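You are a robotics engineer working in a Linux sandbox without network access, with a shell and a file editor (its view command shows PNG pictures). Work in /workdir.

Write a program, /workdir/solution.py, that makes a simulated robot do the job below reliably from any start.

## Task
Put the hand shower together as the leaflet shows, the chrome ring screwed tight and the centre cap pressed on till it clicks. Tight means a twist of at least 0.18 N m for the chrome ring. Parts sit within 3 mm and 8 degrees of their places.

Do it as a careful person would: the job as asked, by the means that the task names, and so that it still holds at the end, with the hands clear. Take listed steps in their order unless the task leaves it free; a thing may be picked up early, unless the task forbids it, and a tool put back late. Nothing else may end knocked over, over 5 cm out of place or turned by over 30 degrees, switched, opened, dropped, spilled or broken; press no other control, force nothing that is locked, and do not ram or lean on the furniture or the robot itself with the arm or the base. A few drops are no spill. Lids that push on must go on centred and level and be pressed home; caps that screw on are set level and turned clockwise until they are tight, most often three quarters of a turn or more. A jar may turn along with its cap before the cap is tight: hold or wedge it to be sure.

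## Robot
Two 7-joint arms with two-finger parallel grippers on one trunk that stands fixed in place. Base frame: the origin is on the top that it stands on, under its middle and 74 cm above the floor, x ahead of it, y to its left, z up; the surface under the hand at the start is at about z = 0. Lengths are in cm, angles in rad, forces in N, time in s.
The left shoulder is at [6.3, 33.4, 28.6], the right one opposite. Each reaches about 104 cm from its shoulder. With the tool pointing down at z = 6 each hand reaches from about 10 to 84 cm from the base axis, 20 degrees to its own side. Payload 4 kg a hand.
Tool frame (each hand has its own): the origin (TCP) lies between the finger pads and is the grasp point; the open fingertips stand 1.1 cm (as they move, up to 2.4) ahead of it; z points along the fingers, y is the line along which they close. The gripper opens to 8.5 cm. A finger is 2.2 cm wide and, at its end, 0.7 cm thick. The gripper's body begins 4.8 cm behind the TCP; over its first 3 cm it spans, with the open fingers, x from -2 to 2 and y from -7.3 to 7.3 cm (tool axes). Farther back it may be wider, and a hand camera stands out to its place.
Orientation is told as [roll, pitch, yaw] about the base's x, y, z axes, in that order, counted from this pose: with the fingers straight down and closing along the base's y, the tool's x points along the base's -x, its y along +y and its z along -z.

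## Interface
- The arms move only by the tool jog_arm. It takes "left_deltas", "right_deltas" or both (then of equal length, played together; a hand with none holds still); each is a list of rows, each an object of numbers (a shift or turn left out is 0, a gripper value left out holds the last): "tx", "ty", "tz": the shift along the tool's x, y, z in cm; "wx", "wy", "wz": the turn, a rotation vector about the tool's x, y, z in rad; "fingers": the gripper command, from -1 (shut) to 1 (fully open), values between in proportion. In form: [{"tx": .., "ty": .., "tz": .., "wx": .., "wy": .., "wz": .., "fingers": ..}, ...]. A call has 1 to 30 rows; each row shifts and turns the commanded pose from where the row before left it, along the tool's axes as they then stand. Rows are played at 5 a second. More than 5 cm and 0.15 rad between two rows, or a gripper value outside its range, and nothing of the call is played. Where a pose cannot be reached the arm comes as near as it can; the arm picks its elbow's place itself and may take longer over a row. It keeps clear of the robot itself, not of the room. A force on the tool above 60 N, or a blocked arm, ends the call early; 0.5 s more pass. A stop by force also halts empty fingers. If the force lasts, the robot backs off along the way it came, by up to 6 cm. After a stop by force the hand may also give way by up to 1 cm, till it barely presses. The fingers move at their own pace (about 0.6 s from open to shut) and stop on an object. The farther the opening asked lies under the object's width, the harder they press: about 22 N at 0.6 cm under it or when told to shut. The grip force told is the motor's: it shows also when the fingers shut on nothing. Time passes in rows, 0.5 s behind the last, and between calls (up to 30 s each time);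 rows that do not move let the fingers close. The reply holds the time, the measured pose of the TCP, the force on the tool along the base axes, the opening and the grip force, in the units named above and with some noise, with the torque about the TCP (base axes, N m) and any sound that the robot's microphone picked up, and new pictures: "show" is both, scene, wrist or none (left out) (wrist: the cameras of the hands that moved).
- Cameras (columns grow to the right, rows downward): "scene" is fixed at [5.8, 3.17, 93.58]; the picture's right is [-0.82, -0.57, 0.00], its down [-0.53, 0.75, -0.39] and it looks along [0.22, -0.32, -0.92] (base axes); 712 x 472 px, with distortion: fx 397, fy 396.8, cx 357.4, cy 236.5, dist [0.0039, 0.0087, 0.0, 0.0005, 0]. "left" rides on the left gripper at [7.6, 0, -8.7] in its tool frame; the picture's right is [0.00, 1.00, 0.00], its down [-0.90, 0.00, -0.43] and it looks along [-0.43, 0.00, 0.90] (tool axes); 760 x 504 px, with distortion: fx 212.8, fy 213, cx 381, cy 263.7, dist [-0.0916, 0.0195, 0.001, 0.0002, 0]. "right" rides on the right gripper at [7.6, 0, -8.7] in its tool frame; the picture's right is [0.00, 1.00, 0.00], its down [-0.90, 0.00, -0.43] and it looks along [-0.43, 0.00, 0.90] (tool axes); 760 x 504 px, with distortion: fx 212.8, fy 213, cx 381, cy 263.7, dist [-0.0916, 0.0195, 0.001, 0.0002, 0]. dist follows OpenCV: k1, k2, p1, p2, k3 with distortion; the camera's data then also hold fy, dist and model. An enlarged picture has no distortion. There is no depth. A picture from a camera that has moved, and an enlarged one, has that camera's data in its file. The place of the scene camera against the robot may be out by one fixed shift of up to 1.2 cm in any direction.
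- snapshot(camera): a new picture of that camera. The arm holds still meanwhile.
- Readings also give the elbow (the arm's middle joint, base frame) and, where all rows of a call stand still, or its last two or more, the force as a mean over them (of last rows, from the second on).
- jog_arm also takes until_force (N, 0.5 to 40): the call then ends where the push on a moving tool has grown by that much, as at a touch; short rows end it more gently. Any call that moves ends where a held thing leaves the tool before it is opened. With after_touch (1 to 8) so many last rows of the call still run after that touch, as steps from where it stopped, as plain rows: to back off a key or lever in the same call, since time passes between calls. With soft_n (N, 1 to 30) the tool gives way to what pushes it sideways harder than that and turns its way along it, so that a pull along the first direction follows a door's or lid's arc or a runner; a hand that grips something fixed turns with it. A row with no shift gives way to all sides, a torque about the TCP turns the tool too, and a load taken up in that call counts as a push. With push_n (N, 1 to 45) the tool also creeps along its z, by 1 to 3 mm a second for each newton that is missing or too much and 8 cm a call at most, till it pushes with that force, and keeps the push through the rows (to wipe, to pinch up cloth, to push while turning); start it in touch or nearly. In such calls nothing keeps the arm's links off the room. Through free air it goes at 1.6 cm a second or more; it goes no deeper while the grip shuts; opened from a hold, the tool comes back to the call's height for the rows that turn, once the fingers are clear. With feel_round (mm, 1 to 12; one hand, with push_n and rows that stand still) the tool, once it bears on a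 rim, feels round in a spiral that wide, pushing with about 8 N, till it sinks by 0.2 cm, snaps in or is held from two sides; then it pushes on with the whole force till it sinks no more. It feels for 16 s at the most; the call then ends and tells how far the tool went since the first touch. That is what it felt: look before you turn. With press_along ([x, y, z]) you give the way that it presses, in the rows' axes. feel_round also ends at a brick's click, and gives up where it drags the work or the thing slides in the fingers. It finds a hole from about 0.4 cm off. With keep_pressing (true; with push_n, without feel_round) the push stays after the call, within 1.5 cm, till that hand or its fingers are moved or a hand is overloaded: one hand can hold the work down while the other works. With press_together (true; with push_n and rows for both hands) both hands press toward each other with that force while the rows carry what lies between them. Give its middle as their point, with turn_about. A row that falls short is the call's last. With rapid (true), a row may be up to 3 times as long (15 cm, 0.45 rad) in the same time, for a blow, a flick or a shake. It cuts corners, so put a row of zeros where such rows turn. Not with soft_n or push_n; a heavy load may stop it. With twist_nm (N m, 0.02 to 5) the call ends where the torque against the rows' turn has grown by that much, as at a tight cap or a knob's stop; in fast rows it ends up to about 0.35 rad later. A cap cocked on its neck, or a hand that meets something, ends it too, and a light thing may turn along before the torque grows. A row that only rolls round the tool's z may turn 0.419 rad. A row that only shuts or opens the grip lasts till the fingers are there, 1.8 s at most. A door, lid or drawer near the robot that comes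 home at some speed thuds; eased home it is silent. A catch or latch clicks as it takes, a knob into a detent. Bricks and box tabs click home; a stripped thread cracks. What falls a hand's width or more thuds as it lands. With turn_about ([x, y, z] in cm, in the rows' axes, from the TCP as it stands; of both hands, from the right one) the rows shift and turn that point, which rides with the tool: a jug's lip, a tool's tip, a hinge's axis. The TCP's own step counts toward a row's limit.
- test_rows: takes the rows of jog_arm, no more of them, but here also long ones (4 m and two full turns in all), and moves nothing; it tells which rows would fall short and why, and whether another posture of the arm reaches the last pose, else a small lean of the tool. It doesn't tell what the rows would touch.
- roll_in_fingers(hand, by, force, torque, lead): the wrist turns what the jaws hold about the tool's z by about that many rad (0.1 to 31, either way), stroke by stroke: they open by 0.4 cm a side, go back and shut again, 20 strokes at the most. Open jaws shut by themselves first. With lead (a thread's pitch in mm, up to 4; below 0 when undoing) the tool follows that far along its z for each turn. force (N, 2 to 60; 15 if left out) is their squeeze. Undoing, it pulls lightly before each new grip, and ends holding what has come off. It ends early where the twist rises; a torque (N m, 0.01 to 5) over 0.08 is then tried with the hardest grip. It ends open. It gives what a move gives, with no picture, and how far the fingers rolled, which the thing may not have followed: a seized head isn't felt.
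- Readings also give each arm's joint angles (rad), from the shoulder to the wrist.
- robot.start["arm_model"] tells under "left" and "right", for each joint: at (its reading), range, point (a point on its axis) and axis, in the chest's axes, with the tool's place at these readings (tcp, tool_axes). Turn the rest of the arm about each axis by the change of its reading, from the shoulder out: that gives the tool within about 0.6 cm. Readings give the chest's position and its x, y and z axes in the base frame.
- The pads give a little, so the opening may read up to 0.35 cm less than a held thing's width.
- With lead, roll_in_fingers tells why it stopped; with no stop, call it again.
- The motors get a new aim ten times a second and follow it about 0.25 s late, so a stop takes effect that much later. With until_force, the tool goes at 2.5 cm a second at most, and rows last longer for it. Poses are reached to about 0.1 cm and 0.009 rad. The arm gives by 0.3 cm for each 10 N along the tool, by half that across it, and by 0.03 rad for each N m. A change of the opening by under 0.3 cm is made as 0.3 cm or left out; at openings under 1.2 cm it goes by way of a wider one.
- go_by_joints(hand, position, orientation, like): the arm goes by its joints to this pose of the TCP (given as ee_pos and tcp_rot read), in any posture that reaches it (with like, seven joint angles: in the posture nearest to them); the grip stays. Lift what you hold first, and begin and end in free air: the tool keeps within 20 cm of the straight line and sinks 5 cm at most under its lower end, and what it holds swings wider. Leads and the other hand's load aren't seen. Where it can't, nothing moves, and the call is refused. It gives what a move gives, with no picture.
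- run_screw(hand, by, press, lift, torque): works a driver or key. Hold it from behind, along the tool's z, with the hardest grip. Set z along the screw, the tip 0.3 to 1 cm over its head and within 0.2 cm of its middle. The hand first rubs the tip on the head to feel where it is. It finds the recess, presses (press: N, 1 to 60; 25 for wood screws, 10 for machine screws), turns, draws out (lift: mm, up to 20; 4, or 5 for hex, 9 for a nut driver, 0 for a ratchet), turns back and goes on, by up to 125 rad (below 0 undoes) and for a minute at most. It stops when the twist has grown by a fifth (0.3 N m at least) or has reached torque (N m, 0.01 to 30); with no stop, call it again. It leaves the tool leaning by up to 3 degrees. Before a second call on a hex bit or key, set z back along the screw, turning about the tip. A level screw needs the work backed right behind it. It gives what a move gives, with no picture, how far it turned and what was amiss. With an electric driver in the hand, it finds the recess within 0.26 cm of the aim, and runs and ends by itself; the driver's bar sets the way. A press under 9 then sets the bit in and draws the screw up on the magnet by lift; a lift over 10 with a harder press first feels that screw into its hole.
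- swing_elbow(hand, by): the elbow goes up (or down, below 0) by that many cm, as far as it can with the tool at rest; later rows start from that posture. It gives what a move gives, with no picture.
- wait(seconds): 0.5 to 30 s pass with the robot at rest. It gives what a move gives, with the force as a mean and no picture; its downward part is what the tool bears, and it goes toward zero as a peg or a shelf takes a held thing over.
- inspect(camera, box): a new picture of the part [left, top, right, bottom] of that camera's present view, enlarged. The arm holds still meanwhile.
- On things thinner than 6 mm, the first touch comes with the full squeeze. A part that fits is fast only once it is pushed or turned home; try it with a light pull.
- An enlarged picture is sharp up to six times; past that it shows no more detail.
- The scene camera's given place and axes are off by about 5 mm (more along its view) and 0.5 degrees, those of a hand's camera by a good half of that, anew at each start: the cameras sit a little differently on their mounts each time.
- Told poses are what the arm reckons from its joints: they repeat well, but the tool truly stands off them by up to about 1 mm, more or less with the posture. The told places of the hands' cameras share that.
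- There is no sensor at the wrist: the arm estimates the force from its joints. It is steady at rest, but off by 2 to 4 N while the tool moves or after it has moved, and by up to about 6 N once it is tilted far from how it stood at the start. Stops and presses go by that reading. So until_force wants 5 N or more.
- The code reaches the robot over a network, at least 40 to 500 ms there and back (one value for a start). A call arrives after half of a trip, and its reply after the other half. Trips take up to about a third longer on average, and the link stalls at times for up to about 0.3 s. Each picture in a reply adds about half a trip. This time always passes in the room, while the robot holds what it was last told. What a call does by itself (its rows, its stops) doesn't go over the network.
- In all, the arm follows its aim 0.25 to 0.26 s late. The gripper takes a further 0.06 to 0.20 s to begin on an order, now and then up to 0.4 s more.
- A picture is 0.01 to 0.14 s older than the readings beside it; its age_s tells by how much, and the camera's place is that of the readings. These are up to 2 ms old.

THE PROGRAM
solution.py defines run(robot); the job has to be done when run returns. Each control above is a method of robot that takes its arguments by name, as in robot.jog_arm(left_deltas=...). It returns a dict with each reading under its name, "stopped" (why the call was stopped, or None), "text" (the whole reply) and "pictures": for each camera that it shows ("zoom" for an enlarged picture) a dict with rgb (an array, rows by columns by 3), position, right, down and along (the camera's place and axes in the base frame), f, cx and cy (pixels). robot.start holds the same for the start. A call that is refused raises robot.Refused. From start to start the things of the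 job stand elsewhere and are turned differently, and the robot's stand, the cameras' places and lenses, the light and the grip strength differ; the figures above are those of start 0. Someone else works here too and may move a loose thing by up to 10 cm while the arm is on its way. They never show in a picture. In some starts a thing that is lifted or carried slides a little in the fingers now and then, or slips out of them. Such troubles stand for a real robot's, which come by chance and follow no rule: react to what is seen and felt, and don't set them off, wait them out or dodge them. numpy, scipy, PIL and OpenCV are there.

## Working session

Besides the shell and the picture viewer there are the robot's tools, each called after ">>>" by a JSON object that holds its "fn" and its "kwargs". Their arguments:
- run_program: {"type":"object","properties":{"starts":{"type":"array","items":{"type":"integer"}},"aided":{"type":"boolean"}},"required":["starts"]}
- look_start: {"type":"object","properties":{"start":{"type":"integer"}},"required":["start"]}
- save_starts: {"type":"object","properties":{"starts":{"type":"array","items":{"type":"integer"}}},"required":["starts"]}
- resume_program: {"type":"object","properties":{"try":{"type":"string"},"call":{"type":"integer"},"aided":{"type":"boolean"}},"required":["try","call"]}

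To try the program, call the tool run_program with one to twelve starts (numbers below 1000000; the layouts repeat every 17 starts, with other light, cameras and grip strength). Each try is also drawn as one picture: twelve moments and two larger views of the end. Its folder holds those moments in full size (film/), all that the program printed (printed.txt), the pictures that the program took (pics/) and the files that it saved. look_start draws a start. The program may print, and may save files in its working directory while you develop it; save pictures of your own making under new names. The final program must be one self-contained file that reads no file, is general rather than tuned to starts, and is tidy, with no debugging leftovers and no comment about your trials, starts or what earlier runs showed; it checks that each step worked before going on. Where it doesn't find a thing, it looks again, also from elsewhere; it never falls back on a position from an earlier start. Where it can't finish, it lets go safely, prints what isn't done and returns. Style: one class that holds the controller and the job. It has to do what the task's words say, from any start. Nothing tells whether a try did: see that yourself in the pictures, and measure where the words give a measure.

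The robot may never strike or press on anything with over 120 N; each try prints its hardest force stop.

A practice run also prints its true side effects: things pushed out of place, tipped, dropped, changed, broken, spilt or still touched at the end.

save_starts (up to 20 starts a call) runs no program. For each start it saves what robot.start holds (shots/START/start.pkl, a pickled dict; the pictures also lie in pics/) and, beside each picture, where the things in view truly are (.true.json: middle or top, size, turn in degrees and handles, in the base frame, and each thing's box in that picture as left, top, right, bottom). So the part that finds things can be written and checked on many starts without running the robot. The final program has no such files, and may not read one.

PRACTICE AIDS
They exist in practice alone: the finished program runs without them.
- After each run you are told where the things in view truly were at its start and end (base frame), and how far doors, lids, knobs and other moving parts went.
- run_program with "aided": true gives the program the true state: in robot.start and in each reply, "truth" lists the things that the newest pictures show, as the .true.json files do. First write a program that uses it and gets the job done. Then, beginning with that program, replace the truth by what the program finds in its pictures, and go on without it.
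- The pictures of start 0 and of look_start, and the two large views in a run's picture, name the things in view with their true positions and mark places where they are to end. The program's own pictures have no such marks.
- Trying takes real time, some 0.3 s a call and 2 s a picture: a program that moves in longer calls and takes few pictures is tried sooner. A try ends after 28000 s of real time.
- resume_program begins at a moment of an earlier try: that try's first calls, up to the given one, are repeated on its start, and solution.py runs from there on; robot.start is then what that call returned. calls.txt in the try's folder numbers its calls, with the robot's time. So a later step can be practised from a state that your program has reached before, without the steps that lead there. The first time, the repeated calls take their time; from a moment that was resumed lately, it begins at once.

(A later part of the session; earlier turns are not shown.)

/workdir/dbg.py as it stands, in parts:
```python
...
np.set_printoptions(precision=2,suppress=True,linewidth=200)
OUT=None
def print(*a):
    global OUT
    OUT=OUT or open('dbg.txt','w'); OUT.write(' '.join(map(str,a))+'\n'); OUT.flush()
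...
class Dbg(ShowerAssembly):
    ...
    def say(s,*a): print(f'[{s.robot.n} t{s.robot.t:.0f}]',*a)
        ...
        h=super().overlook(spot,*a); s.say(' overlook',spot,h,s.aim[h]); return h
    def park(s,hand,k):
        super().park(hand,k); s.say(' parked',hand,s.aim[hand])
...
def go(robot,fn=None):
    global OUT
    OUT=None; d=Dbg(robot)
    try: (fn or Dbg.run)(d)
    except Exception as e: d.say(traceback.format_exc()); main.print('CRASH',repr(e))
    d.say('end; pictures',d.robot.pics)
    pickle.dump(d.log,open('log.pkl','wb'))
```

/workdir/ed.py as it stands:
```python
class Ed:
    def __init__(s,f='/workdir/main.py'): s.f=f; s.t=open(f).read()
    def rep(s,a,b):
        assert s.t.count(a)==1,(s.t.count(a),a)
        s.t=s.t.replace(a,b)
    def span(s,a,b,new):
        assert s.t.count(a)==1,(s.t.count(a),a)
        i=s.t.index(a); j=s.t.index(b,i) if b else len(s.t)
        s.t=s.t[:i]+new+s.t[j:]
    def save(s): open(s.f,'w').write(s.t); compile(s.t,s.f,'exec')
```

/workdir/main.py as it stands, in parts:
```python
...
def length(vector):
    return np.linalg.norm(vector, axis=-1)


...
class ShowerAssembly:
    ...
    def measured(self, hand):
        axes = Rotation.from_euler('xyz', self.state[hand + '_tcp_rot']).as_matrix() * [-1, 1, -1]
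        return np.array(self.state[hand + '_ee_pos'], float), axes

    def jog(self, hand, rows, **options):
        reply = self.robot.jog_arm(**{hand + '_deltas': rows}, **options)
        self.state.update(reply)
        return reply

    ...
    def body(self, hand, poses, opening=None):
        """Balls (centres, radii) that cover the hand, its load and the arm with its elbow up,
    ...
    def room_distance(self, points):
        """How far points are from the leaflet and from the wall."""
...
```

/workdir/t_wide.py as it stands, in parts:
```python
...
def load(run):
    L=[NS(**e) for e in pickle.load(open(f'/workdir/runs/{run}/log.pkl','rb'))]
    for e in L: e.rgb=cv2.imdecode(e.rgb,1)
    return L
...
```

>>> {"fn": "run_program", "kwargs": {"starts": [14,1,5], "aided": true}}

```text
start 14: the program ran to its end; ended at 95 s after 73 calls; force stops 0; side effects: none; picture: runs/027_start14/film.png
truly, at the start (base frame, cm): shower handle middle [36.7, -12.5, 3.4], turned -53.0 degrees; seal ring middle [21.1, 14.7, 1.3], turned -45.0 degrees; inlet strainer middle [33.3, -20.4, 0.8], turned -1.0 degrees; diverter disc middle [32.0, 6.3, 0.5], turned -85.0 degrees; pulse wheel middle [18.1, -18.6, 0.5], turned 174.0 degrees; spray chamber middle [52.9, -13.2, 0.7], turned -137.0 degrees; nozzle plate middle [26.9, 10.2, 1.4], turned -42.0 degrees; chrome ring middle [41.1, 2.0, 1.8], turned 20.0 degrees; centre cap middle [51.9, -27.2, 0.6], turned 164.0 degrees; leaflet middle [52.1, 17.0, 13.3], turned -51.0 degrees
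truly, at the end (base frame, cm): shower handle middle [36.7, -12.5, 3.4], turned -53.0 degrees; seal ring middle [27.8, -11.1, 0.2], turned 176.0 degrees; inlet strainer middle [33.3, -20.4, 0.8], turned -1.0 degrees; diverter disc middle [32.0, 6.3, 0.5], turned -85.0 degrees; pulse wheel middle [18.1, -18.6, 0.5], turned 174.0 degrees; spray chamber middle [52.9, -13.2, 0.7], turned -137.0 degrees; nozzle plate middle [26.9, 10.2, 1.4], turned -42.0 degrees; chrome ring middle [41.1, 2.0, 1.8], turned 20.0 degrees; centre cap middle [51.9, -27.2, 0.6], turned 164.0 degrees; leaflet middle [52.1, 17.0, 13.3], turned -51.0 degrees
CRASH RuntimeError('the right hand did not get where it was sent (stopped in row 1 (right hand): the held thing left the tool; the commanded pose is now the measured one)')

start 1: the program ran to its end; ended at 478 s after 309 calls; force stops 0; side effects: none; picture: runs/027_start1/film.png
truly, at the start (base frame, cm): shower handle middle [44.1, -10.8, 3.4], turned -165.0 degrees; seal ring middle [46.0, 16.0, 1.3], turned -90.0 degrees; inlet strainer middle [55.3, 9.0, 0.8], turned -61.0 degrees; diverter disc middle [26.3, 23.2, 0.5], turned -17.0 degrees; pulse wheel middle [37.8, -1.3, 0.5], turned 162.0 degrees; spray chamber middle [27.7, -25.8, 0.7], turned 46.0 degrees; nozzle plate middle [45.5, 8.4, 1.4], turned -90.0 degrees; chrome ring middle [44.0, -34.0, 1.8], turned -101.0 degrees; centre cap middle [22.1, -7.9, 0.6], turned -167.0 degrees; leaflet middle [67.7, -13.7, 13.3], turned -90.0 degrees
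truly, at the end (base frame, cm): shower handle middle [44.0, -11.1, 3.4], turned -165.0 degrees; seal ring middle [51.8, -9.0, 2.2], turned -94.0 degrees; diverter disc middle [51.8, -9.0, 3.5], turned -165.0 degrees; pulse wheel middle [51.7, -9.0, 4.5], turned 150.0 degrees; spray chamber middle [51.8, -9.0, 4.7], turned 14.0 degrees; nozzle plate middle [51.8, -9.0, 5.5], turned -166.0 degrees; chrome ring middle [51.8, -9.0, 4.2], turned -80.0 degrees; centre cap middle [51.8, -9.0, 6.5], turned -166.0 degrees; leaflet middle [67.7, -13.7, 13.3], turned -90.0 degrees
stroke 2.9979386706331956 0.08000000000000007 None
stroke 5.997877341266392 0.1800000000000006 None
stroke 8.991816011899587 0.28000000000000114 None
stroke 11.991754682532783 0.39000000000000057 None
stroke 12.720508045986392 0.4300000000000006 stopped in row 7 (right hand): the torque grew by the amount asked; the commanded pose is now the measured one
stroke 12.74726140944 0.4400000000000013 stopped in row 2 (right hand): the torque grew by the amount asked; the commanded pose is now the measured one
CRASH RuntimeError('the left hand did not get where it was sent (1.6 cm short)')

start 5: the program ran to its end; ended at 163 s after 131 calls; force stops 0; side effects: none; picture: runs/027_start5/film.png
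truly, at the start (base frame, cm): shower handle middle [45.1, -11.6, 3.4], turned -6.0 degrees; seal ring middle [14.0, 6.0, 1.3], turned 0.0 degrees; inlet strainer middle [49.5, 10.1, 0.8], turned 117.0 degrees; diverter disc middle [28.4, -2.7, 0.5], turned 125.0 degrees; pulse wheel middle [40.5, 12.1, 0.5], turned 152.0 degrees; spray chamber middle [58.6, -1.7, 0.7], turned -94.0 degrees; nozzle plate middle [22.3, 6.6, 1.4], turned 2.0 degrees; chrome ring middle [60.8, 12.4, 1.8], turned -104.0 degrees; centre cap middle [61.8, -13.4, 0.6], turned 56.0 degrees; leaflet middle [45.9, 28.9, 13.3], turned 4.0 degrees
truly, at the end (base frame, cm): shower handle middle [45.1, -11.5, 3.4], turned -6.0 degrees; seal ring middle [37.1, -10.7, 2.2], turned -6.0 degrees; inlet strainer middle [35.7, -10.5, 3.1], turned 67.0 degrees; diverter disc middle [37.1, -10.6, 3.5], turned -6.0 degrees; pulse wheel middle [40.5, 12.1, 0.5], turned 152.0 degrees; spray chamber middle [58.6, -1.7, 0.7], turned -94.0 degrees; nozzle plate middle [22.3, 6.6, 1.4], turned 2.0 degrees; chrome ring middle [60.8, 12.4, 1.8], turned -104.0 degrees; centre cap middle [61.8, -13.4, 0.6], turned 56.0 degrees; leaflet middle [45.9, 28.9, 13.3], turned 4.0 degrees
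CRASH RuntimeError('the left hand did not get where it was sent (stopped in row 5 (left hand): the arm was blocked (upper arm on something outside); the commanded pose is now the measured one)')
```

```bash
cd /workdir && tail -n 32 runs/027_start14/dbg.txt | cut -c1-200 | grep -v '^ *File\|^ *[~^]' ; echo ======; sed -n '/=== fit seal/,$p' runs/027_start1/dbg.txt | cut -c1-170 | grep -v '^ *File\|^ *[~^]'
```

```text
[43 t47]  parked left [35.87 29.99 34.   -0.1  -0.  ]
[62 t77] calibrated right [-0.17  0.1  -0.21] [0.51 1.19 0.64] n 9 max res 0.020
[62 t77] === fit seal ring
[62 t77] take right seal ring [0.   2.6  2.28 1.31 0.  ]
[65 t83]    take seal ring [0.99, 0.81, 0.99] [21.14 14.74  1.3   0.  ] moved 0.43 err [0.04 0.04 0.   0.  ] tilt 0
[67 t86]    lower to 3.68 got 3.63 [-0.6, 0.7, 1.3] 
[69 t89]  took [-0.    2.6   2.24  1.31  0.  ] 0.56 [18.63 15.41  3.58  1.31  0.  ] [-0.7, 0.4, 1.7]
[72 t94]    locate_head handle [0.99] [31.91 -6.03  3.    2.24] moved 0.23 err [0.05 0.04 0.   1.5 ] tilt 0
[72 t94]    locate_head side hole [0.98] [31.12 -4.94  3.    0.  ] moved 0.05 err [0.07 0.05 0.   0.  ] tilt 0
   [73] STOPPED stopped in row 1 (right hand): the held thing left the tool; the commanded pose is now the measured one
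[73 t95] Traceback (most recent call last):
    try: (fn or Dbg.run)(d)
    self.fit(name)
    s.say('=== fit',name); super().fit(name)
    self.put_on(hand)
    self.move(hand, raised(pose, HOVER), raised(pose, POST_TOP + 0.6 - part.seat))
    raise RuntimeError(f'the {hand} hand did not get where it was sent ({stopped or f"{miss:.1f} cm short"})')
RuntimeError: the right hand did not get where it was sent (stopped in row 1 (right hand): the held thing left the tool; the commanded pose is now the measured one)

PRINT CRASH RuntimeError('the right hand did not get where it was sent (stopped in row 1 (right hand): the held thing left the tool; the commanded pose is now the measured one)')
[73 t95] end; pictures 38
======
[65 t78] === fit seal ring
[65 t78] take right seal ring [0.   2.6  2.28 1.05 0.  ]
[68 t85]    take seal ring [0.97, 0.78, 0.97] [45.98 15.9   1.3   0.  ] moved 0.22 err [-0.02 -0.1   0.    0.  ] tilt 0
[70 t88]    lower to 3.68 got 3.67 [-1.0, -1.4, 0.9] 
[76 t94]  took [0.01 2.6  2.26 1.05 0.  ] 0.57 [43.73 17.2   3.58  1.05  0.  ] [-0.7, -0.2, 0.2]
[79 t98]    locate_head handle [0.99] [51.88 -8.82  3.    0.26] moved 0.20 err [ 0.01 -0.1   0.    0.  ] tilt 0
[79 t98]    locate_head side hole [0.98] [53.21 -8.47  3.    0.  ] moved 0.02 err [ 0.03 -0.1   0.    0.  ] tilt 0
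[81 t100]    measure_load seal ring [0.71] [51.94 -8.99  7.46 -0.  ] moved 0.24 err [ 0.04 -0.19 -0.04  0.  ] tilt 0
[81 t100]  load change [-0.14  0.09  0.03  0.    0.  ]
[87 t106]    lower to 5.59 got 5.65 [-1.2, 0.4, -0.8] 
[91 t110]    locate_head handle [1.0] [51.87 -8.81  3.    0.26] moved 0.01 err [-0.   -0.1   0.   -0.17] tilt 0
[91 t110]    locate_head side hole [0.97] [53.19 -8.47  3.    0.  ] moved 0.02 err [ 0.01 -0.1   0.    0.  ] tilt 0
[91 t110]    check_seated seal ring [0.68] [51.95 -8.85  2.2   0.25] moved 0.08 err [ 0.05 -0.05  0.    0.  ] tilt 0
[95 t118]    lower to 4.35 got 4.44 [0.5, 0.2, 1.4] 
[96 t119] === fit inlet strainer
[96 t119] take right inlet strainer [0.   0.   1.68 2.62 0.  ]
[99 t124]    take inlet strainer [0.99] [55.34  8.98  1.65  0.  ] moved 0.32 err [ 0.04 -0.02 -0.05  0.  ] tilt 0
[101 t127]    lower to 3.43 got 3.39 [0.3, -1.5, 1.9] 
[103 t130]  took [-0.05  0.    1.64  2.62  0.  ] 1.01 [55.34  8.98  3.33  2.62  0.  ] [-0.2, -1.8, 2.0]
[106 t135]    locate_head handle [0.99] [51.84 -8.82  3.    0.25] moved 0.03 err [-0.04 -0.1   0.   -0.39] tilt 0
[106 t135]    locate_head side hole [0.98] [53.16 -8.47  3.    0.  ] moved 0.02 err [-0.02 -0.11  0.    0.  ] tilt 0
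[108 t137]    measure_load inlet strainer [0.7] [53.04 -8.46  8.95 -2.37] moved 0.12 err [-0.06 -0.06 -0.05  0.  ] tilt 0
[108 t137]  load change [-0.05  0.01 -0.01  0.    0.  ]
[114 t145]    lower to 5.20 got 5.61 [-1.9, 0.2, 0.7] TOUCH
[118 t149]    locate_head handle [0.99] [51.88 -8.81  3.    0.26] moved 0.05 err [ 0.01 -0.1   0.   -0.36] tilt 0
[118 t149]    locate_head inlet strainer [0.97] [53.24 -8.47  4.    0.  ] moved 0.05 err [ 0.04 -0.07  0.    0.  ] tilt 0
[118 t149]    check_seated inlet strainer [0.97] [53.24 -8.47  3.97  0.24] moved 0.05 err [ 0.04 -0.07 -0.03  0.  ] tilt 0
[118 t149] === fit diverter disc
[118 t149] take right diverter disc [0.   0.   1.26 5.24 0.  ]
[121 t154]    take diverter disc [0.99, 0.99] [26.3  23.15  1.    2.85] moved 0.06 err [ 0.   -0.05  0.    0.2 ] tilt 0
[123 t158]    lower to 2.36 got 2.31 [-0.5, 0.3, 1.7] 
[125 t161]  took [-0.05  0.    1.21  5.24  0.  ] 4.81 [26.3  23.15  2.26  1.8   0.  ] [-0.6, 0.3, 1.7]
[128 t167]    locate_head handle [1.0] [51.84 -8.8   3.    0.24] moved 0.04 err [-0.03 -0.08  0.   -1.06] tilt 0
[128 t167]    locate_head inlet strainer [0.97] [53.19 -8.46  4.    0.  ] moved 0.04 err [-0.01 -0.06  0.    0.  ] tilt 0
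[130 t169]    measure_load diverter disc [0.93, 0.87] [51.75 -8.87  8.26 -6.03] moved 0.09 err [-0.15  0.03  0.06  0.27] tilt 0
[130 t169]  load change [ 0.01  0.   -0.01 -0.    0.  ]
[132 t172]    lower to 4.80 got 8.95 [-2.5, -0.9, 1.6] TOUCH
   [133] STOPPED stopped in row 3 (right hand): it sank and bears again, or is held from two sides; the commanded pose is now the measured one
[137 t180]    locate_head handle [0.99] [51.87 -8.84  4.    0.25] moved 0.05 err [-0.01 -0.02  1.   -0.75] tilt 0
[137 t180]    check_seated diverter disc [0.93, 0.97] [51.86 -8.86  4.    0.26] moved 0.03 err [-0.04 -0.06  0.    0.85] tilt 0
[137 t180] === fit pulse wheel
[137 t180] take right pulse wheel [0.   0.   1.61 1.18 0.  ]
[140 t185]    take pulse wheel [0.86] [37.71 -1.44  0.9  -0.31] moved 0.12 err [-0.09 -0.14 -0.    0.  ] tilt 0
[142 t188]    lower to 2.61 got 2.57 [-0.2, -1.4, 1.1] 
[144 t190]  took [0.03 0.   1.54 1.18 0.  ] 2.83 [37.71 -1.44  2.51  0.86  0.  ] [-0.4, -1.2, 1.3]
[147 t193]    locate_head handle [0.99] [51.89 -8.87  4.    0.25] moved 0.04 err [ 0.01 -0.06  1.   -0.75] tilt 0
[149 t195]    measure_load pulse wheel [0.82] [51.86 -8.98  8.12 -0.54] moved 0.10 err [-0.04 -0.18  0.02  0.  ] tilt 0
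[149 t195]  load change [0.01 0.02 0.03 0.   0.  ]
[152 t199]    lower to 6.07 got 9.06 [-0.1, -0.9, -0.3] TOUCH
   [153] STOPPED stopped in row 3 (right hand): it sank and bears again, or is held from two sides; the commanded pose is now the measured one
[157 t209]    locate_head handle [1.0] [51.91 -9.01  4.    0.25] moved 0.14 err [ 0.03 -0.09  1.   -0.75] tilt 0
[157 t209]    check_seated pulse wheel [0.81] [51.9  -8.98  4.9   0.24] moved 0.03 err [ 0.   -0.08  0.    0.  ] tilt 0
[157 t209] === fit spray chamber
[157 t209] take left spray chamber [0.   0.   0.96 5.24 0.  ]
[158 t212]  parked right [ 33.63 -44.67  34.    -0.4   -0.  ]
[161 t218]    take spray chamber [0.99] [ 27.63 -25.84   1.3    0.8 ] moved 0.05 err [-0.07 -0.04 -0.    0.  ] tilt 0
[163 t222]    lower to 2.36 got 2.31 [-1.0, 1.2, 2.2] 
[169 t227]  took [-0.08  0.    0.96  5.24  0.  ] 4.64 [ 27.63 -25.84   2.26  -0.24   0.  ] [0.1, 1.7, 1.1]
[172 t231]    locate_head handle [0.99] [51.84 -8.96  4.    0.25] moved 0.09 err [-0.04 -0.04  1.   -0.75] tilt 0
[174 t233]    measure_load spray chamber [0.9] [51.76 -9.02  8.64 -6.02] moved 0.09 err [-0.04 -0.02 -0.06  1.  ] tilt 0
[174 t233]  load change [ 0.07 -0.04  0.02  0.    0.  ]
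[177 t241]    lower to 5.88 got 6.25 [0.3, 1.1, 2.4] TOUCH
[181 t244]    locate_head handle [0.99] [51.77 -9.05  5.3   0.25] moved 0.12 err [-0.11 -0.14  2.3  -0.75] tilt 0
[181 t244]    check_seated spray chamber [0.98] [51.77 -9.05  5.3   0.24] moved 0.00 err [-0.03 -0.05  0.   -0.  ] tilt 0
[181 t244] === fit nozzle plate
[181 t244] take left nozzle plate [0.   0.   1.75 2.09 0.  ]
[184 t249]    take nozzle plate [0.98, 0.43, 0.98] [45.37  8.33  1.55 -1.57] moved 0.19 err [-0.13 -0.07 -0.05  0.  ] tilt 0
[186 t252]    lower to 3.40 got 3.42 [-0.6, 0.8, 1.2] 
[189 t256]  took [-0.    0.    1.78  2.09  0.  ] 4.64 [45.37  8.33  3.3   0.52  0.  ] [-0.3, 0.9, 1.2]
[192 t260]    locate_head handle [0.99] [51.78 -9.01  5.3   0.25] moved 0.04 err [-0.1  -0.09  2.3  -0.75] tilt 0
[194 t262]    measure_load nozzle plate [0.87] [51.84 -9.09  7.75 -2.88] moved 0.09 err [-0.16  0.01 -0.05  1.  ] tilt 0
[194 t262]  load change [ 0.06 -0.04  0.01  0.    0.  ]
[197 t266]    lower to 7.14 got 8.74 [0.6, 1.5, 1.5] TOUCH
[202 t289]    locate_head handle [0.99] [51.67 -9.06  5.75  0.25] moved 0.12 err [-0.14 -0.    2.75  0.25] tilt 0
[202 t289]    check_seated nozzle plate [0.97] [51.68 -9.06  5.75  0.24] moved 0.01 err [-0.02 -0.06 -0.05  1.  ] tilt 0
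[202 t289] === fit chrome ring
[202 t289] take right chrome ring [ 0.    0.   -0.24  0.    0.  ]
[205 t292]    take chrome ring [0.94] [ 43.92 -34.13   3.7    0.  ] moved 0.14 err [-0.08 -0.13  0.    0.  ] tilt 0
[207 t297]    lower to 3.56 got 3.46 [-0.6, -0.8, 0.5] 
[210 t300]  took [-0.02  0.   -0.29  0.    0.  ] 5.8 [ 43.92 -34.13   3.46   0.     0.  ] [-1.1, -0.1, 0.5]
[212 t305]  parked left [35.38 37.53 33.89 -1.35  0.  ]
[214 t307]    locate_head handle [0.98] [51.74 -9.09  5.75  0.25] moved 0.08 err [-0.07 -0.04  2.75  0.25] tilt 0
[216 t309]    measure_load chrome ring [0.66] [51.74 -9.27 11.07  0.51] moved 0.15 err [-0.06 -0.17 -0.03  0.  ] tilt 0
[216 t309]  load change [-0.04  0.02  0.02  0.    0.  ]
[222 t319]    lower to 5.88 got 6.20 [-0.6, -0.8, 4.1] 
[226 t323]    locate_head handle [0.86] [51.75 -9.1   6.55  0.25] moved 0.02 err [ 0.08 -0.18  3.55 -0.75] tilt 0
[226 t323]    check_seated chrome ring [0.85] [51.75 -9.1   6.55  0.25] moved 0.00 err [ 0.05 -0.1   0.05  0.  ] tilt 0
[226 t323] find ['handle']
[228 t326]  overlook [51.75 -9.1   3.    0.25] right [ 48.1  -11.24  29.43   0.52   0.  ]
[230 t326]    scan handle [0.86] [51.71 -9.05  6.55  0.  ] moved 0.12 err [  0.04  -0.14   3.55 -15.  ] tilt 0
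[231 t329]  overlook [51.71 -9.05  6.55  0.  ] right [ 51.74 -13.29  29.43   1.57   0.  ]
[232 t329]   found handle [51.71 -9.05  3.    0.27] err [ 0.04 -0.14  0.    0.5 ] tilt 0
[232 t329] take left handle [-16.     0.    -0.16   3.14   0.  ]
[233 t332]  parked right [ 35.69 -37.58  33.83   1.35  -0.  ]
[237 t342]    lower to 2.94 got 2.95 [-0.2, 1.9, 1.7] 
[239 t345]  took [-16.02   0.    -0.15   3.14   0.  ] 2.48 [ 36.3  -13.33   2.84  -2.87   0.  ] [-0.3, 1.2, 1.6]
[242 t350]    screw_ring handle [0.81] [51.75 -9.05  6.55  0.  ] moved 0.04 err [  0.01  -0.06   3.55 -16.  ] tilt 0
[244 t354]    lower to 6.31 got 6.37 [-0.7, -0.2, 0.6] 
PRINT stroke 2.9979386706331956 0.08000000000000007 None
PRINT stroke 5.997877341266392 0.1800000000000006 None
PRINT stroke 8.991816011899587 0.28000000000000114 None
PRINT stroke 11.991754682532783 0.39000000000000057 None
   [269] STOPPED stopped in row 7 (right hand): the torque grew by the amount asked; the commanded pose is now the measured one
PRINT stroke 12.720508045986392 0.4300000000000006 stopped in row 7 (right hand): the torque grew by the amount asked; the commanded pose is now the measured one
   [274] STOPPED stopped in row 2 (right hand): the torque grew by the amount asked; the commanded pose is now the measured one
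PRINT stroke 12.74726140944 0.4400000000000013 stopped in row 2 (right hand): the torque grew by the amount asked; the commanded pose is now the measured one
[278 t434] === fit centre cap
[278 t434] take left centre cap [0.   0.   1.68 4.97 0.  ]
[281 t439]    take centre cap [0.98] [22.06 -7.87  1.2   0.  ] moved 0.15 err [-0.04  0.03  0.    0.  ] tilt 0
[283 t443]    lower to 2.98 got 2.92 [-0.4, 0.4, 1.2] 
[286 t446]  took [0.03 0.   1.66 4.97 0.  ] 1.6 [22.06 -7.87  2.88 -1.31  0.  ] [-0.2, -0.3, 0.8]
[288 t450]  parked right [ 35.66 -37.47  34.     1.35  -0.  ]
[290 t452]    locate_head handle [0.92] [51.73 -9.05  6.1   0.27] moved 0.02 err [-0.04 -0.04  3.1   0.5 ] tilt 0
[292 t454]    measure_load centre cap [0.73] [51.66 -9.    8.55 -6.27] moved 0.05 err [-0.04 -0.    0.05  0.  ] tilt 0
[292 t454]  load change [ 0.02 -0.04 -0.03  0.    0.  ]
[298 t462]    lower to 8.43 got 8.84 [0.9, 0.9, 3.1] TOUCH
[302 t466]    locate_head handle [0.95] [51.63 -9.01  6.1   0.27] moved 0.11 err [-0.04  0.01  3.1   0.5 ] tilt 0
[302 t466]    check_seated centre cap [0.96] [51.62 -9.03  7.2   0.27] moved 0.03 err [-0.08 -0.03  0.    0.  ] tilt 0
[306 t472]    lower to 9.26 got 9.58 [0.0, 0.5, 5.5] 
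   [308] HEARD snap
[309 t478] Traceback (most recent call last):
    try: (fn or Dbg.run)(d)
    self.fit(name)
    s.say('=== fit',name); super().fit(name)
    self.press_cap(hand, pose)
    self.lift(hand, HOVER)
    self.move(hand, raised(self.aim[hand], by))
    raise RuntimeError(f'the {hand} hand did not get where it was sent ({stopped or f"{miss:.1f} cm short"})')
RuntimeError: the left hand did not get where it was sent (1.6 cm short)

PRINT CRASH RuntimeError('the left hand did not get where it was sent (1.6 cm short)')
[309 t478] end; pictures 72
```

```bash
cd /workdir && tail -n 45 runs/027_start5/dbg.txt | cut -c1-200 | grep -v '^ *[~^]'; tail -n 6 runs/027_start5/calls.txt | cut -c1-300
```

```text
[130 t160]    locate_head handle [1.0] [ 37.07 -10.58   4.     3.03] moved 0.10 err [-0.02  0.08  1.   -0.29] tilt 0
[130 t160]    check_seated diverter disc [0.94, 0.97] [ 37.07 -10.58   4.     3.03] moved 0.01 err [-0.03  0.02  0.   -0.13] tilt 0
[130 t160] === fit pulse wheel
[130 t160] take right pulse wheel [0.   0.   1.61 0.39 0.  ]
   [131] STOPPED stopped in row 5 (left hand): the arm was blocked (upper arm on something outside); the commanded pose is now the measured one
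[131 t163] Traceback (most recent call last):
  File "/workdir/dbg.py", line 75, in go
    try: (fn or Dbg.run)(d)
  File "/workdir/main.py", line 1012, in run
    self.fit(name)
  File "/workdir/dbg.py", line 71, in fit
    s.say('=== fit',name); super().fit(name)
  File "/workdir/main.py", line 993, in fit
    self.pick_up(hand, name, grip)
  File "/workdir/main.py", line 801, in pick_up
    self.take(hand, name, grip)
  File "/workdir/dbg.py", line 63, in take
    s.say('take',hand,name,grip); super().take(hand,name,grip); s.say(' took',s.held[hand].grip,s.held[hand].width,s.aim[hand],s.state[hand+'_ft_force'])
  File "/workdir/main.py", line 778, in take
    self.travel(hand, raised(pose, HOVER), [pose])
  File "/workdir/main.py", line 315, in travel
    self.park(other, needed)
  File "/workdir/dbg.py", line 61, in park
    super().park(hand,k); s.say(' parked',hand,s.aim[hand])
  File "/workdir/main.py", line 331, in park
    self.cross(hand, poses[cost.argmin()])
  File "/workdir/main.py", line 322, in cross
    self.move(hand, *way)
  File "/workdir/main.py", line 184, in move
    raise RuntimeError(f'the {hand} hand did not get where it was sent ({stopped or f"{miss:.1f} cm short"})')
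RuntimeError: the left hand did not get where it was sent (stopped in row 5 (left hand): the arm was blocked (upper arm on something outside); the commanded pose is now the measured one)

PRINT CRASH RuntimeError('the left hand did not get where it was sent (stopped in row 5 (left hand): the arm was blocked (upper arm on something outside); the commanded pose is now the measured one)')
[131 t163] end; pictures 49
126 156.6 s jog_arm
127 157.6 s jog_arm
128 158.8 s jog_arm
129 160.0 s jog_arm
130 160.1 s inspect
131 162.6 s jog_arm
```

View /workdir/runs/027_start5/film.png

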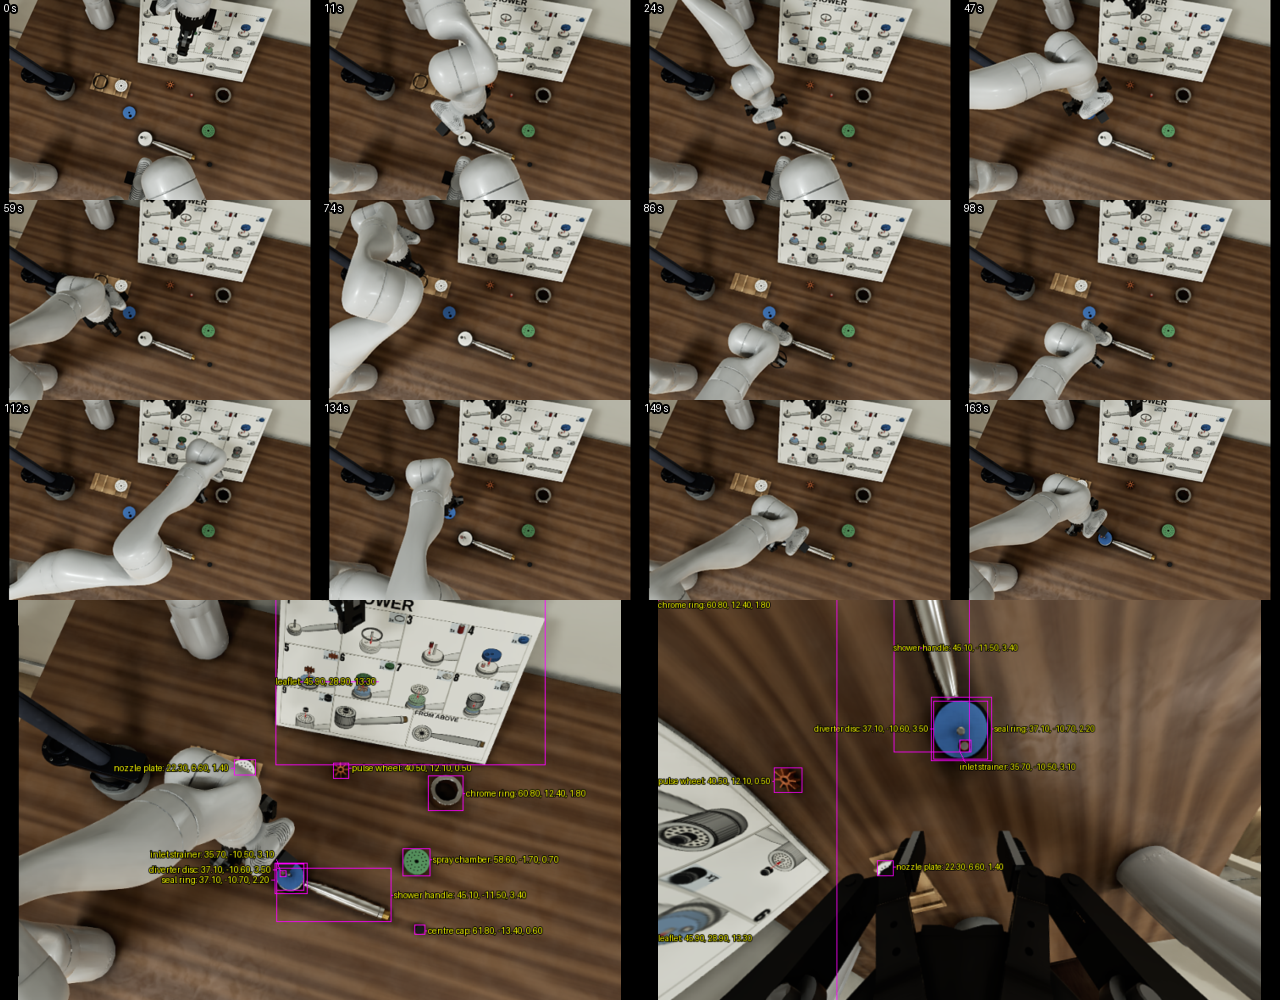

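```bash
cd /workdir && grep -n "parked\|overlook\|calibrated\|take [lr]" runs/027_start5/dbg.txt | cut -c1-150; cat > e1.py <<'EOF'
from ed import Ed
e=Ed('/workdir/dbg.py')
e.rep("    def park(s,hand,k):",'''    def jog(s,hand,rows,**o):
        r=super().jog(hand,rows,**o)
        if s.leaflet is not None:
            el=np.array(r[hand+'_elbow'],float); c=s.body(hand,s.aim[hand][None])[0][0]; m=c[-4]
            ELB.append((hand,s.robot.n,s.aim[hand].copy(),el,m,np.array(r[hand+'_joint angles']),s.wall.copy(),s.measured(hand)[0]))
            if length(el-m)>8 and length(el-s.last_el.get(hand,0))>5 or r['stopped'] and 'blocked' in r['stopped']: s.say('      elbow',hand,el,'model',m,'room %.1f'%s.room_distance(el),'aim',s.aim[hand],np.array(r[hand+'_joint angles'])); s.last_el[hand]=el
        return r
    last_el={}
    def map_room(s,v):
        r=super().map_room(v); s.say('room',r,s.leaflet,s.wall); return r
    def park(s,hand,k):''')
e.rep("OUT=None\ndef print","OUT=None; ELB=[]\ndef print")
e.rep("    pickle.dump(d.log,open('log.pkl','wb'))","    pickle.dump(d.log,open('log.pkl','wb')); pickle.dump(ELB,open('elb.pkl','wb'))")
e.rep("    OUT=None; d=Dbg(robot)","    OUT=None; ELB.clear(); d=Dbg(robot)")
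e.rep("d.say(traceback.format_exc())","d.say(' < '.join(f'{f.name}:{f.lineno}' for f in traceback.extract_tb(e.__traceback__)[::-1] if 'main' in f.filename))")
e.save()
EOF
python e1.py
```

```text
2:[5 t5]  overlook (46, 0) left [50.2  -0.05 29.33 -3.14  0.  ]
15:[19 t11]  overlook [ 37.31 -10.57   3.     0.  ] left [39.46 -6.96 29.33 -2.09  0.  ]
16:[21 t13]  overlook (20, 0) left [23.66  2.05 29.33 -2.62  0.  ]
28:[43 t37] calibrated left [-0.04 -0.16  0.07] [ 2.48 -6.51  1.44] n 9 max res 0.021
29:[44 t40]  parked left [34.18 22.71 34.    1.15 -0.  ]
30:[64 t70] calibrated right [-0.07 -0.04  0.07] [-0.06 -0.34  2.01] n 9 max res 0.029
32:[64 t70] take right seal ring [0.   2.6  2.28 1.31 0.  ]
46:[92 t107] take right inlet strainer [0.   0.   1.68 0.79 0.  ]
59:[111 t130] take right diverter disc [0.   0.   1.26 2.88 0.  ]
72:[130 t160] take right pulse wheel [0.   0.   1.61 0.39 0.  ]
100:    super().park(hand,k); s.say(' parked',hand,s.aim[hand])
```

>>> {"fn": "run_program", "kwargs": {"starts": [5], "aided": true}}

```text
start 5: the program ran to its end; ended at 168 s after 136 calls; force stops 0; side effects: none; picture: runs/028_start5/film.png
truly, at the start (base frame, cm): shower handle middle [45.1, -11.6, 3.4], turned -6.0 degrees; seal ring middle [14.0, 6.0, 1.3], turned 0.0 degrees; inlet strainer middle [49.5, 10.1, 0.8], turned 117.0 degrees; diverter disc middle [28.4, -2.7, 0.5], turned 125.0 degrees; pulse wheel middle [40.5, 12.1, 0.5], turned 152.0 degrees; spray chamber middle [58.6, -1.7, 0.7], turned -94.0 degrees; nozzle plate middle [22.3, 6.6, 1.4], turned 2.0 degrees; chrome ring middle [60.8, 12.4, 1.8], turned -104.0 degrees; centre cap middle [61.8, -13.4, 0.6], turned 56.0 degrees; leaflet middle [45.9, 28.9, 13.3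], turned 4.0 degrees
truly, at the end (base frame, cm): shower handle middle [45.3, -11.6, 3.4], turned -6.0 degrees; seal ring middle [37.2, -10.8, 2.2], turned -4.0 degrees; inlet strainer middle [35.9, -10.6, 3.1], turned 68.0 degrees; diverter disc middle [37.3, -10.8, 3.5], turned -7.0 degrees; pulse wheel middle [40.5, 12.1, 0.5], turned 152.0 degrees; spray chamber middle [58.6, -1.7, 0.7], turned -94.0 degrees; nozzle plate middle [22.3, 6.6, 1.4], turned 2.0 degrees; chrome ring middle [60.8, 12.4, 1.8], turned -104.0 degrees; centre cap middle [61.8, -13.4, 0.6], turned 56.0 degrees; leaflet middle [45.9, 28.9, 13.3], turned 4.0 degrees
CRASH RuntimeError('the left hand did not get where it was sent (stopped in row 5 (left hand): the arm was blocked (upper arm on something outside); the commanded pose is now the measured one)')
```

```bash
cd /workdir && grep -n "elbow\|room\|parked" runs/028_start5/dbg.txt | cut -c1-230; python - <<'EOF'
import pickle,numpy as np
np.set_printoptions(precision=2,suppress=True,linewidth=200)
E=pickle.load(open('/workdir/runs/028_start5/elb.pkl','rb'))
last=None
for h,n,aim,el,m,q,w,p in E:
    if last is None or np.linalg.norm(el-last)>6: print(h,n,aim,el,m,q)
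    last=el
s=pickle.load(open('/workdir/shots/5/start.pkl','rb'))
print(s['left_elbow'],s['right_elbow'],s['left_joint angles'],s['right_joint angles'])
am=s['arm_model']['left']; print({k:np.round(np.array(v),2).tolist() for k,v in am.items()})
EOF
```

```text
1:[4 t2] room 7.2212563 (array([46.8, 19.4,  0. ]), np.float64(1.6400000000000032)) [49.    1.48]
28:[26 t18]       elbow left [28.28 18.51 61.19] model [21.6  13.43 62.42] room 28.0 aim [35.85 -4.45 10.   -3.41 -0.  ] [ 0.6   0.69 -0.47  1.68  0.39  0.86  2.17]
29:[36 t33]       elbow left [ 5.   10.71 64.21] model [14.82 17.58 66.74] room 37.9 aim [27.98 -5.42 19.    1.39  0.  ] [ 1.65  0.55  0.91  1.73 -0.48  1.1  -1.99]
30:[38 t35]       elbow left [ 5.6   4.   59.09] model [17.07 10.55 62.42] room 44.5 aim [27.18 -9.95 10.    1.39  0.  ] [ 1.61  0.75  0.81  1.71 -0.64  0.96 -1.96]
32:[43 t40]  parked left [34.18 22.71 34.    1.15 -0.  ]
33:[51 t57]       elbow right [ 32.51 -23.2   59.8 ] model [ 19.47 -14.68  64.  ] room 65.8 aim [28.34 -2.62  5.5   0.94  0.  ] [ 0.38  0.75 -0.82  2.05  0.85  0.72 -0.81]
34:[53 t59]       elbow right [ 27.02 -28.9   64.82] model [ 14.56 -21.36  68.11] room 73.0 aim [23.84 -8.74 10.    0.94  0.  ] [ 0.23  0.55 -0.95  2.25  0.72  0.69 -0.76]
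35:[57 t66]       elbow right [ 41.   -31.99  52.  ] model [ 15.11 -21.84  68.13] room 70.1 aim [31.28 -2.04 19.    3.34  0.  ] [ 0.06  1.   -1.63  1.81  0.99  1.48  1.47]
36:[59 t67]       elbow right [ 44.4  -31.12  45.82] model [ 21.38 -16.56  64.15] room 66.4 aim [35.8  -1.15 10.    3.34  0.  ] [ 0.08  1.16 -1.48  1.81  1.19  1.39  1.49]
40:[64 t75]       elbow right [ 28.29 -13.41  58.38] model [  8.72 -12.98  65.5 ] room 56.4 aim [11.44  7.06 10.58  1.31  0.  ] [ 0.75  0.8  -1.09  1.91  0.86  0.99 -0.93]
42:[68 t79]       elbow right [28.79 -9.58 55.1 ] model [ 9.44 -7.97 62.25] room 51.5 aim [11.46  6.74  3.68  1.31  0.  ] [ 0.82  0.9  -0.95  1.98  1.02  0.84 -1.05]
45:[71 t83]       elbow right [ 28.29 -13.6   58.51] model [  8.73 -13.17  65.61] room 56.7 aim [11.46  6.74 10.58  1.31  0.  ] [ 0.74  0.79 -1.09  1.92  0.85  0.99 -0.93]
46:[72 t86]       elbow right [ 32.61 -44.08  59.2 ] model [ 18.94 -26.22  68.05] room 83.6 aim [ 34.93 -17.84  11.46   1.26   0.  ] [-0.36  0.77 -1.29  2.15  0.93  0.99 -0.21]
49:[74 t88]       elbow right [ 36.21 -36.12  57.71] model [ 20.55 -21.22  66.28] room 76.2 aim [34.66 -9.8   9.76  1.21  0.  ] [-0.07  0.82 -1.18  2.04  0.95  0.98 -0.4 ]
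53:[84 t98]       elbow right [ 31.91 -44.21  59.81] model [ 18.42 -26.39  68.25] room 84.0 aim [ 34.37 -17.91  11.66   1.21   0.  ] [-0.37  0.75 -1.3   2.16  0.91  0.98 -0.24]
57:[87 t102]       elbow right [ 38.49 -36.2   55.09] model [ 24.46 -19.8   64.03] room 75.1 aim [ 37.1  -10.75   5.85   1.21   0.  ] [-0.07  0.9  -1.1   2.02  1.05  0.94 -0.39]
61:[95 t112]       elbow right [ 40.28 -18.7   48.29] model [29.47 -9.62 54.55] room 56.7 aim [49.62 10.45 10.33  0.79  0.  ] [ 0.41  1.1  -0.95  1.08  0.84  1.33 -0.46]
65:[103 t123]       elbow right [ 26.41 -32.28  65.41] model [ 15.79 -23.41  68.38] room 76.2 aim [29.49 -9.99 12.61 -0.1   0.  ] [ 0.07  0.52 -0.95  2.13  0.6   0.79 -1.5 ]
70:[107 t126]       elbow right [ 32.6  -31.12  61.1 ] model [ 23.23 -20.05  64.74] room 73.3 aim [ 35.83 -10.57   6.68  -0.1    0.  ] [ 0.1   0.7  -0.79  2.06  0.77  0.71 -1.49]
72:[113 t133]       elbow right [ 29.11 -33.71  63.71] model [ 19.4  -22.92  67.19] room 76.7 aim [ 35.86 -10.53  12.59  -0.1    0.  ] [ 0.    0.59 -0.92  2.    0.62  0.86 -1.36]
78:[116 t138]       elbow right [ 35.7  -27.41  57.89] model [ 17.62 -17.2   65.82] room 68.7 aim [28.35 -2.63  9.26  1.14  0.  ] [ 0.21  0.81 -1.13  2.01  0.93  0.96 -0.7 ]
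80:[120 t143]       elbow right [ 37.99 -23.89  54.3 ] model [ 21.06 -12.55  62.15] room 64.0 aim [28.36 -2.63  2.36  1.13  0.  ] [ 0.3   0.93 -0.97  2.06  1.12  0.82 -0.85]
83:[123 t146]       elbow right [ 35.8 -27.5  57.8] model [ 17.63 -17.2   65.82] room 68.8 aim [28.36 -2.63  9.26  1.13  0.  ] [ 0.21  0.81 -1.13  2.02  0.93  0.96 -0.71]
84:[124 t151]       elbow right [ 26.38 -25.4   64.59] model [ 19.3  -19.14  66.03] room 69.8 aim [34.2  -3.61 12.26 -1.17  0.  ] [ 0.39  0.55 -0.6   1.89  0.42  0.82 -2.38]
96:[136 t168]       elbow left [ 7.1  38.19 70.3 ] model [ 5.14 33.09 70.66] room 10.3 aim [35.85 30.   34.   -0.1  -0.  ] [ 1.6  -0.14  1.17  1.81  0.16  1.4  -1.24]
left 5 [50.2  -0.05 29.33 -3.14  0.  ] [29.49 23.51 62.2 ] [25.17 18.67 63.2 ] [ 0.41  0.65 -0.49  1.05  0.29  1.5   2.31]
left 18 [39.46 -6.96 29.33 -2.09  0.  ] [22.82 19.3  64.72] [19.54 16.84 65.01] [ 0.71  0.55 -0.29  1.19  0.15  1.43  1.12]
left 20 [23.66  2.05 29.33 -2.62  0.  ] [11.8  29.39 70.1 ] [ 8.91 27.89 70.26] [ 0.64  0.17 -0.48  1.74  0.08  1.25  1.48]
left 24 [31.41 -3.25 19.   -3.41 -0.  ] [22.59 22.49 65.81] [16.2  18.45 66.74] [ 0.59  0.49 -0.53  1.69  0.28  1.03  2.18]
left 26 [35.85 -4.45 10.   -3.41 -0.  ] [28.28 18.51 61.19] [21.6  13.43 62.42] [ 0.6   0.69 -0.47  1.68  0.39  0.86  2.17]
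left 30 [28.51 -2.47  5.5  -1.01 -0.  ] [16.19 10.2  62.4 ] [19.26 12.11 62.63] [ 1.17  0.63  0.25  1.94 -0.27  0.6   0.26]
left 32 [24.44  3.95 10.   -1.01 -0.  ] [12.6 17.  67. ] [15.13 18.61 67.06] [ 1.21  0.42  0.28  2.15 -0.21  0.59  0.22]
left 36 [27.98 -5.42 19.    1.39  0.  ] [ 5.   10.71 64.21] [14.82 17.58 66.74] [ 1.65  0.55  0.91  1.73 -0.48  1.1  -1.99]
left 38 [27.18 -9.95 10.    1.39  0.  ] [ 5.6   4.   59.09] [17.07 10.55 62.42] [ 1.61  0.75  0.81  1.71 -0.64  0.96 -1.96]
left 43 [34.18 22.71 34.    1.15 -0.  ] [ 6.6  37.2  70.49] [ 5.19 33.3  70.66] [ 1.51 -0.11  1.07  1.8   0.1   1.39 -1.61]
right 44 [31.5  -3.66 21.67 -0.7   0.  ] [ 17.2  -26.71  68.6 ] [ 13.91 -23.9   68.91] [ 0.56  0.32 -0.38  1.81  0.13  1.03 -1.69]
right 47 [27.52  4.93 10.   -1.46 -0.  ] [ 20.4  -15.32  63.9 ] [ 17.11 -13.42  64.15] [ 0.91  0.58 -0.2   1.83  0.16  0.75 -2.67]
right 51 [28.34 -2.62  5.5   0.94  0.  ] [ 32.51 -23.2   59.8 ] [ 19.47 -14.68  64.  ] [ 0.38  0.75 -0.82  2.05  0.85  0.72 -0.81]
right 53 [23.84 -8.74 10.    0.94  0.  ] [ 27.02 -28.9   64.82] [ 14.56 -21.36  68.11] [ 0.23  0.55 -0.95  2.25  0.72  0.69 -0.76]
right 57 [31.28 -2.04 19.    3.34  0.  ] [ 41.   -31.99  52.  ] [ 15.11 -21.84  68.13] [ 0.06  1.   -1.63  1.81  0.99  1.48  1.47]
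right 59 [35.8  -1.15 10.    3.34  0.  ] [ 44.4  -31.12  45.82] [ 21.38 -16.56  64.15] [ 0.08  1.16 -1.48  1.81  1.19  1.39  1.49]
right 64 [11.44  7.06 10.58  1.31  0.  ] [ 28.29 -13.41  58.38] [  8.72 -12.98  65.5 ] [ 0.75  0.8  -1.09  1.91  0.86  0.99 -0.93]
right 72 [ 34.93 -17.84  11.46   1.26   0.  ] [ 32.61 -44.08  59.2 ] [ 18.94 -26.22  68.05] [-0.36  0.77 -1.29  2.15  0.93  0.99 -0.21]
right 74 [34.66 -9.8   9.76  1.21  0.  ] [ 36.21 -36.12  57.71] [ 20.55 -21.22  66.28] [-0.07  0.82 -1.18  2.04  0.95  0.98 -0.4 ]
right 84 [ 34.37 -17.91  11.66   1.21   0.  ] [ 31.91 -44.21  59.81] [ 18.42 -26.39  68.25] [-0.37  0.75 -1.3   2.16  0.91  0.98 -0.24]
right 87 [ 37.1  -10.75   5.85   1.21   0.  ] [ 38.49 -36.2   55.09] [ 24.46 -19.8   64.03] [-0.07  0.9  -1.1   2.02  1.05  0.94 -0.39]
right 95 [49.62 10.45 10.33  0.79  0.  ] [ 40.28 -18.7   48.29] [29.47 -9.62 54.55] [ 0.41  1.1  -0.95  1.08  0.84  1.33 -0.46]
right 103 [29.49 -9.99 12.61 -0.1   0.  ] [ 26.41 -32.28  65.41] [ 15.79 -23.41  68.38] [ 0.07  0.52 -0.95  2.13  0.6   0.79 -1.5 ]
right 113 [ 35.86 -10.53  12.59  -0.1    0.  ] [ 29.11 -33.71  63.71] [ 19.4  -22.92  67.19] [ 0.    0.59 -0.92  2.    0.62  0.86 -1.36]
right 116 [28.35 -2.63  9.26  1.14  0.  ] [ 35.7  -27.41  57.89] [ 17.62 -17.2   65.82] [ 0.21  0.81 -1.13  2.01  0.93  0.96 -0.7 ]
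right 124 [34.2  -3.61 12.26 -1.17  0.  ] [ 26.38 -25.4   64.59] [ 19.3  -19.14  66.03] [ 0.39  0.55 -0.6   1.89  0.42  0.82 -2.38]
right 133 [ 37.29 -10.78  12.26  -1.18   0.  ] [ 25.9  -29.7   65.52] [ 20.42 -22.76  66.78] [ 0.19  0.51 -0.58  1.97  0.38  0.77 -2.17]
left 136 [35.85 30.   34.   -0.1  -0.  ] [ 7.1  38.19 70.3 ] [ 5.14 33.09 70.66] [ 1.6  -0.14  1.17  1.81  0.16  1.4  -1.24]
[18.1, 32.6, 68.9] [24.69, -43.7, 64.8] [0.086, 0.298, -0.513, 1.403, 0.145, 1.478, 2.548] [-0.476, 0.55, -1.162, 1.428, 0.503, 1.485, 2.47]Traceback (most recent call last):
    return bound(*args, **kwds)
numpy._core._exceptions._UFuncOutputCastingError: Cannot cast ufunc 'multiply' output from dtype('float64') to dtype('bool') with casting rule 'same_kind'

During handling of the above exception, another exception occurred:

Traceback (most recent call last):
  File "<stdin>", line 10, in <module>
numpy._core._exceptions._UFuncOutputCastingError: Cannot cast ufunc 'multiply' output from dtype('float64') to dtype('bool') with casting rule 'same_kind'
```

```bash
cd /workdir && ls runs/028_start5/film runs/028_start5/pics | head -30; cat t_room.py; python - <<'EOF'
import pickle,numpy as np
np.set_printoptions(precision=2,suppress=True,linewidth=200)
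s=pickle.load(open('/workdir/shots/5/start.pkl','rb'))
am=s['arm_model']['left']; print(am)
EOF
```

```text
runs/028_start5/film:
00_0s.png
01_11s.png
02_25s.png
03_47s.png
04_59s.png
05_75s.png
06_86s.png
07_98s.png
08_110s.png
09_132s.png
10_151s.png
11_168s.png

runs/028_start5/pics:
000_left.json
000_left.png
000_right.json
000_right.png
000_scene.json
000_scene.png
002_left.json
002_left.png
004_right.json
004_right.png
007_zoom.json
007_zoom.png
008_zoom.json
008_zoom.png
009_zoom.json
import pickle,numpy as np,time,sys
from types import SimpleNamespace as NS
from main import *
from lay import truth
for n in range(34):
    s=pickle.load(open(f'shots/{n}/start.pkl','rb')); A=ShowerAssembly(NS(start=s)); t0=time.time()
    sc=A.map_room([A.view(p) for p in s['pictures'].values()])
    t=truth(n)['leaflet']; aw=np.radians(t['yaw']+90); foot=np.array(t['centre'])*[1,1,0]-9.65*unit(aw); e=A.leaflet[0]-foot
    print(n,round(sc,2),'err back %.1f side %.1f ang %.1f'%(e@unit(aw),e@unit(aw+np.pi/2),np.degrees(wrap(A.leaflet[1]-aw))),'wall %.1f %.0f'%(A.wall[0],np.degrees(A.wall[1])),'%.1fs'%(time.time()-t0))
{'at': [0.08622, 0.29758, -0.5133, 1.40377, 0.14504, 1.4776, 2.54836], 'range': [[-3.05433, 3.05433], [-2.19911, 2.19911], [-3.05433, 3.05433], [0.03491, 2.53073], [-3.05433, 3.05433], [-2.04204, 2.04204], [-3.05433, 3.05433]], 'point': [[6.0, 33.0, -12.83], [6.05, 33.54, 0.0], [12.25, 33.64, 20.12], [18.05, 32.58, 40.32], [34.9, 20.43, 38.48], [43.63, 14.52, 37.49], [43.62, 14.5, 20.75]], 'axis': [[0.0, 0.0, -1.0], [0.0862, 0.9963, 0.0], [0.2922, -0.0253, 0.956], [0.5428, 0.8274, -0.144], [0.825, -0.5574, -0.093], [0.5598, 0.8286, -0.0001], [0.0, -0.0001, -1.0]], 'slides': [False, False, False, False, False, False, False], 'tcp': [43.62, 14.5, 6.54], 'tool_axes': [[-1.0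, 0.0009, 0.0], [0.0009, 1.0, -0.0001], [0.0, -0.0001, -1.0]]}
```

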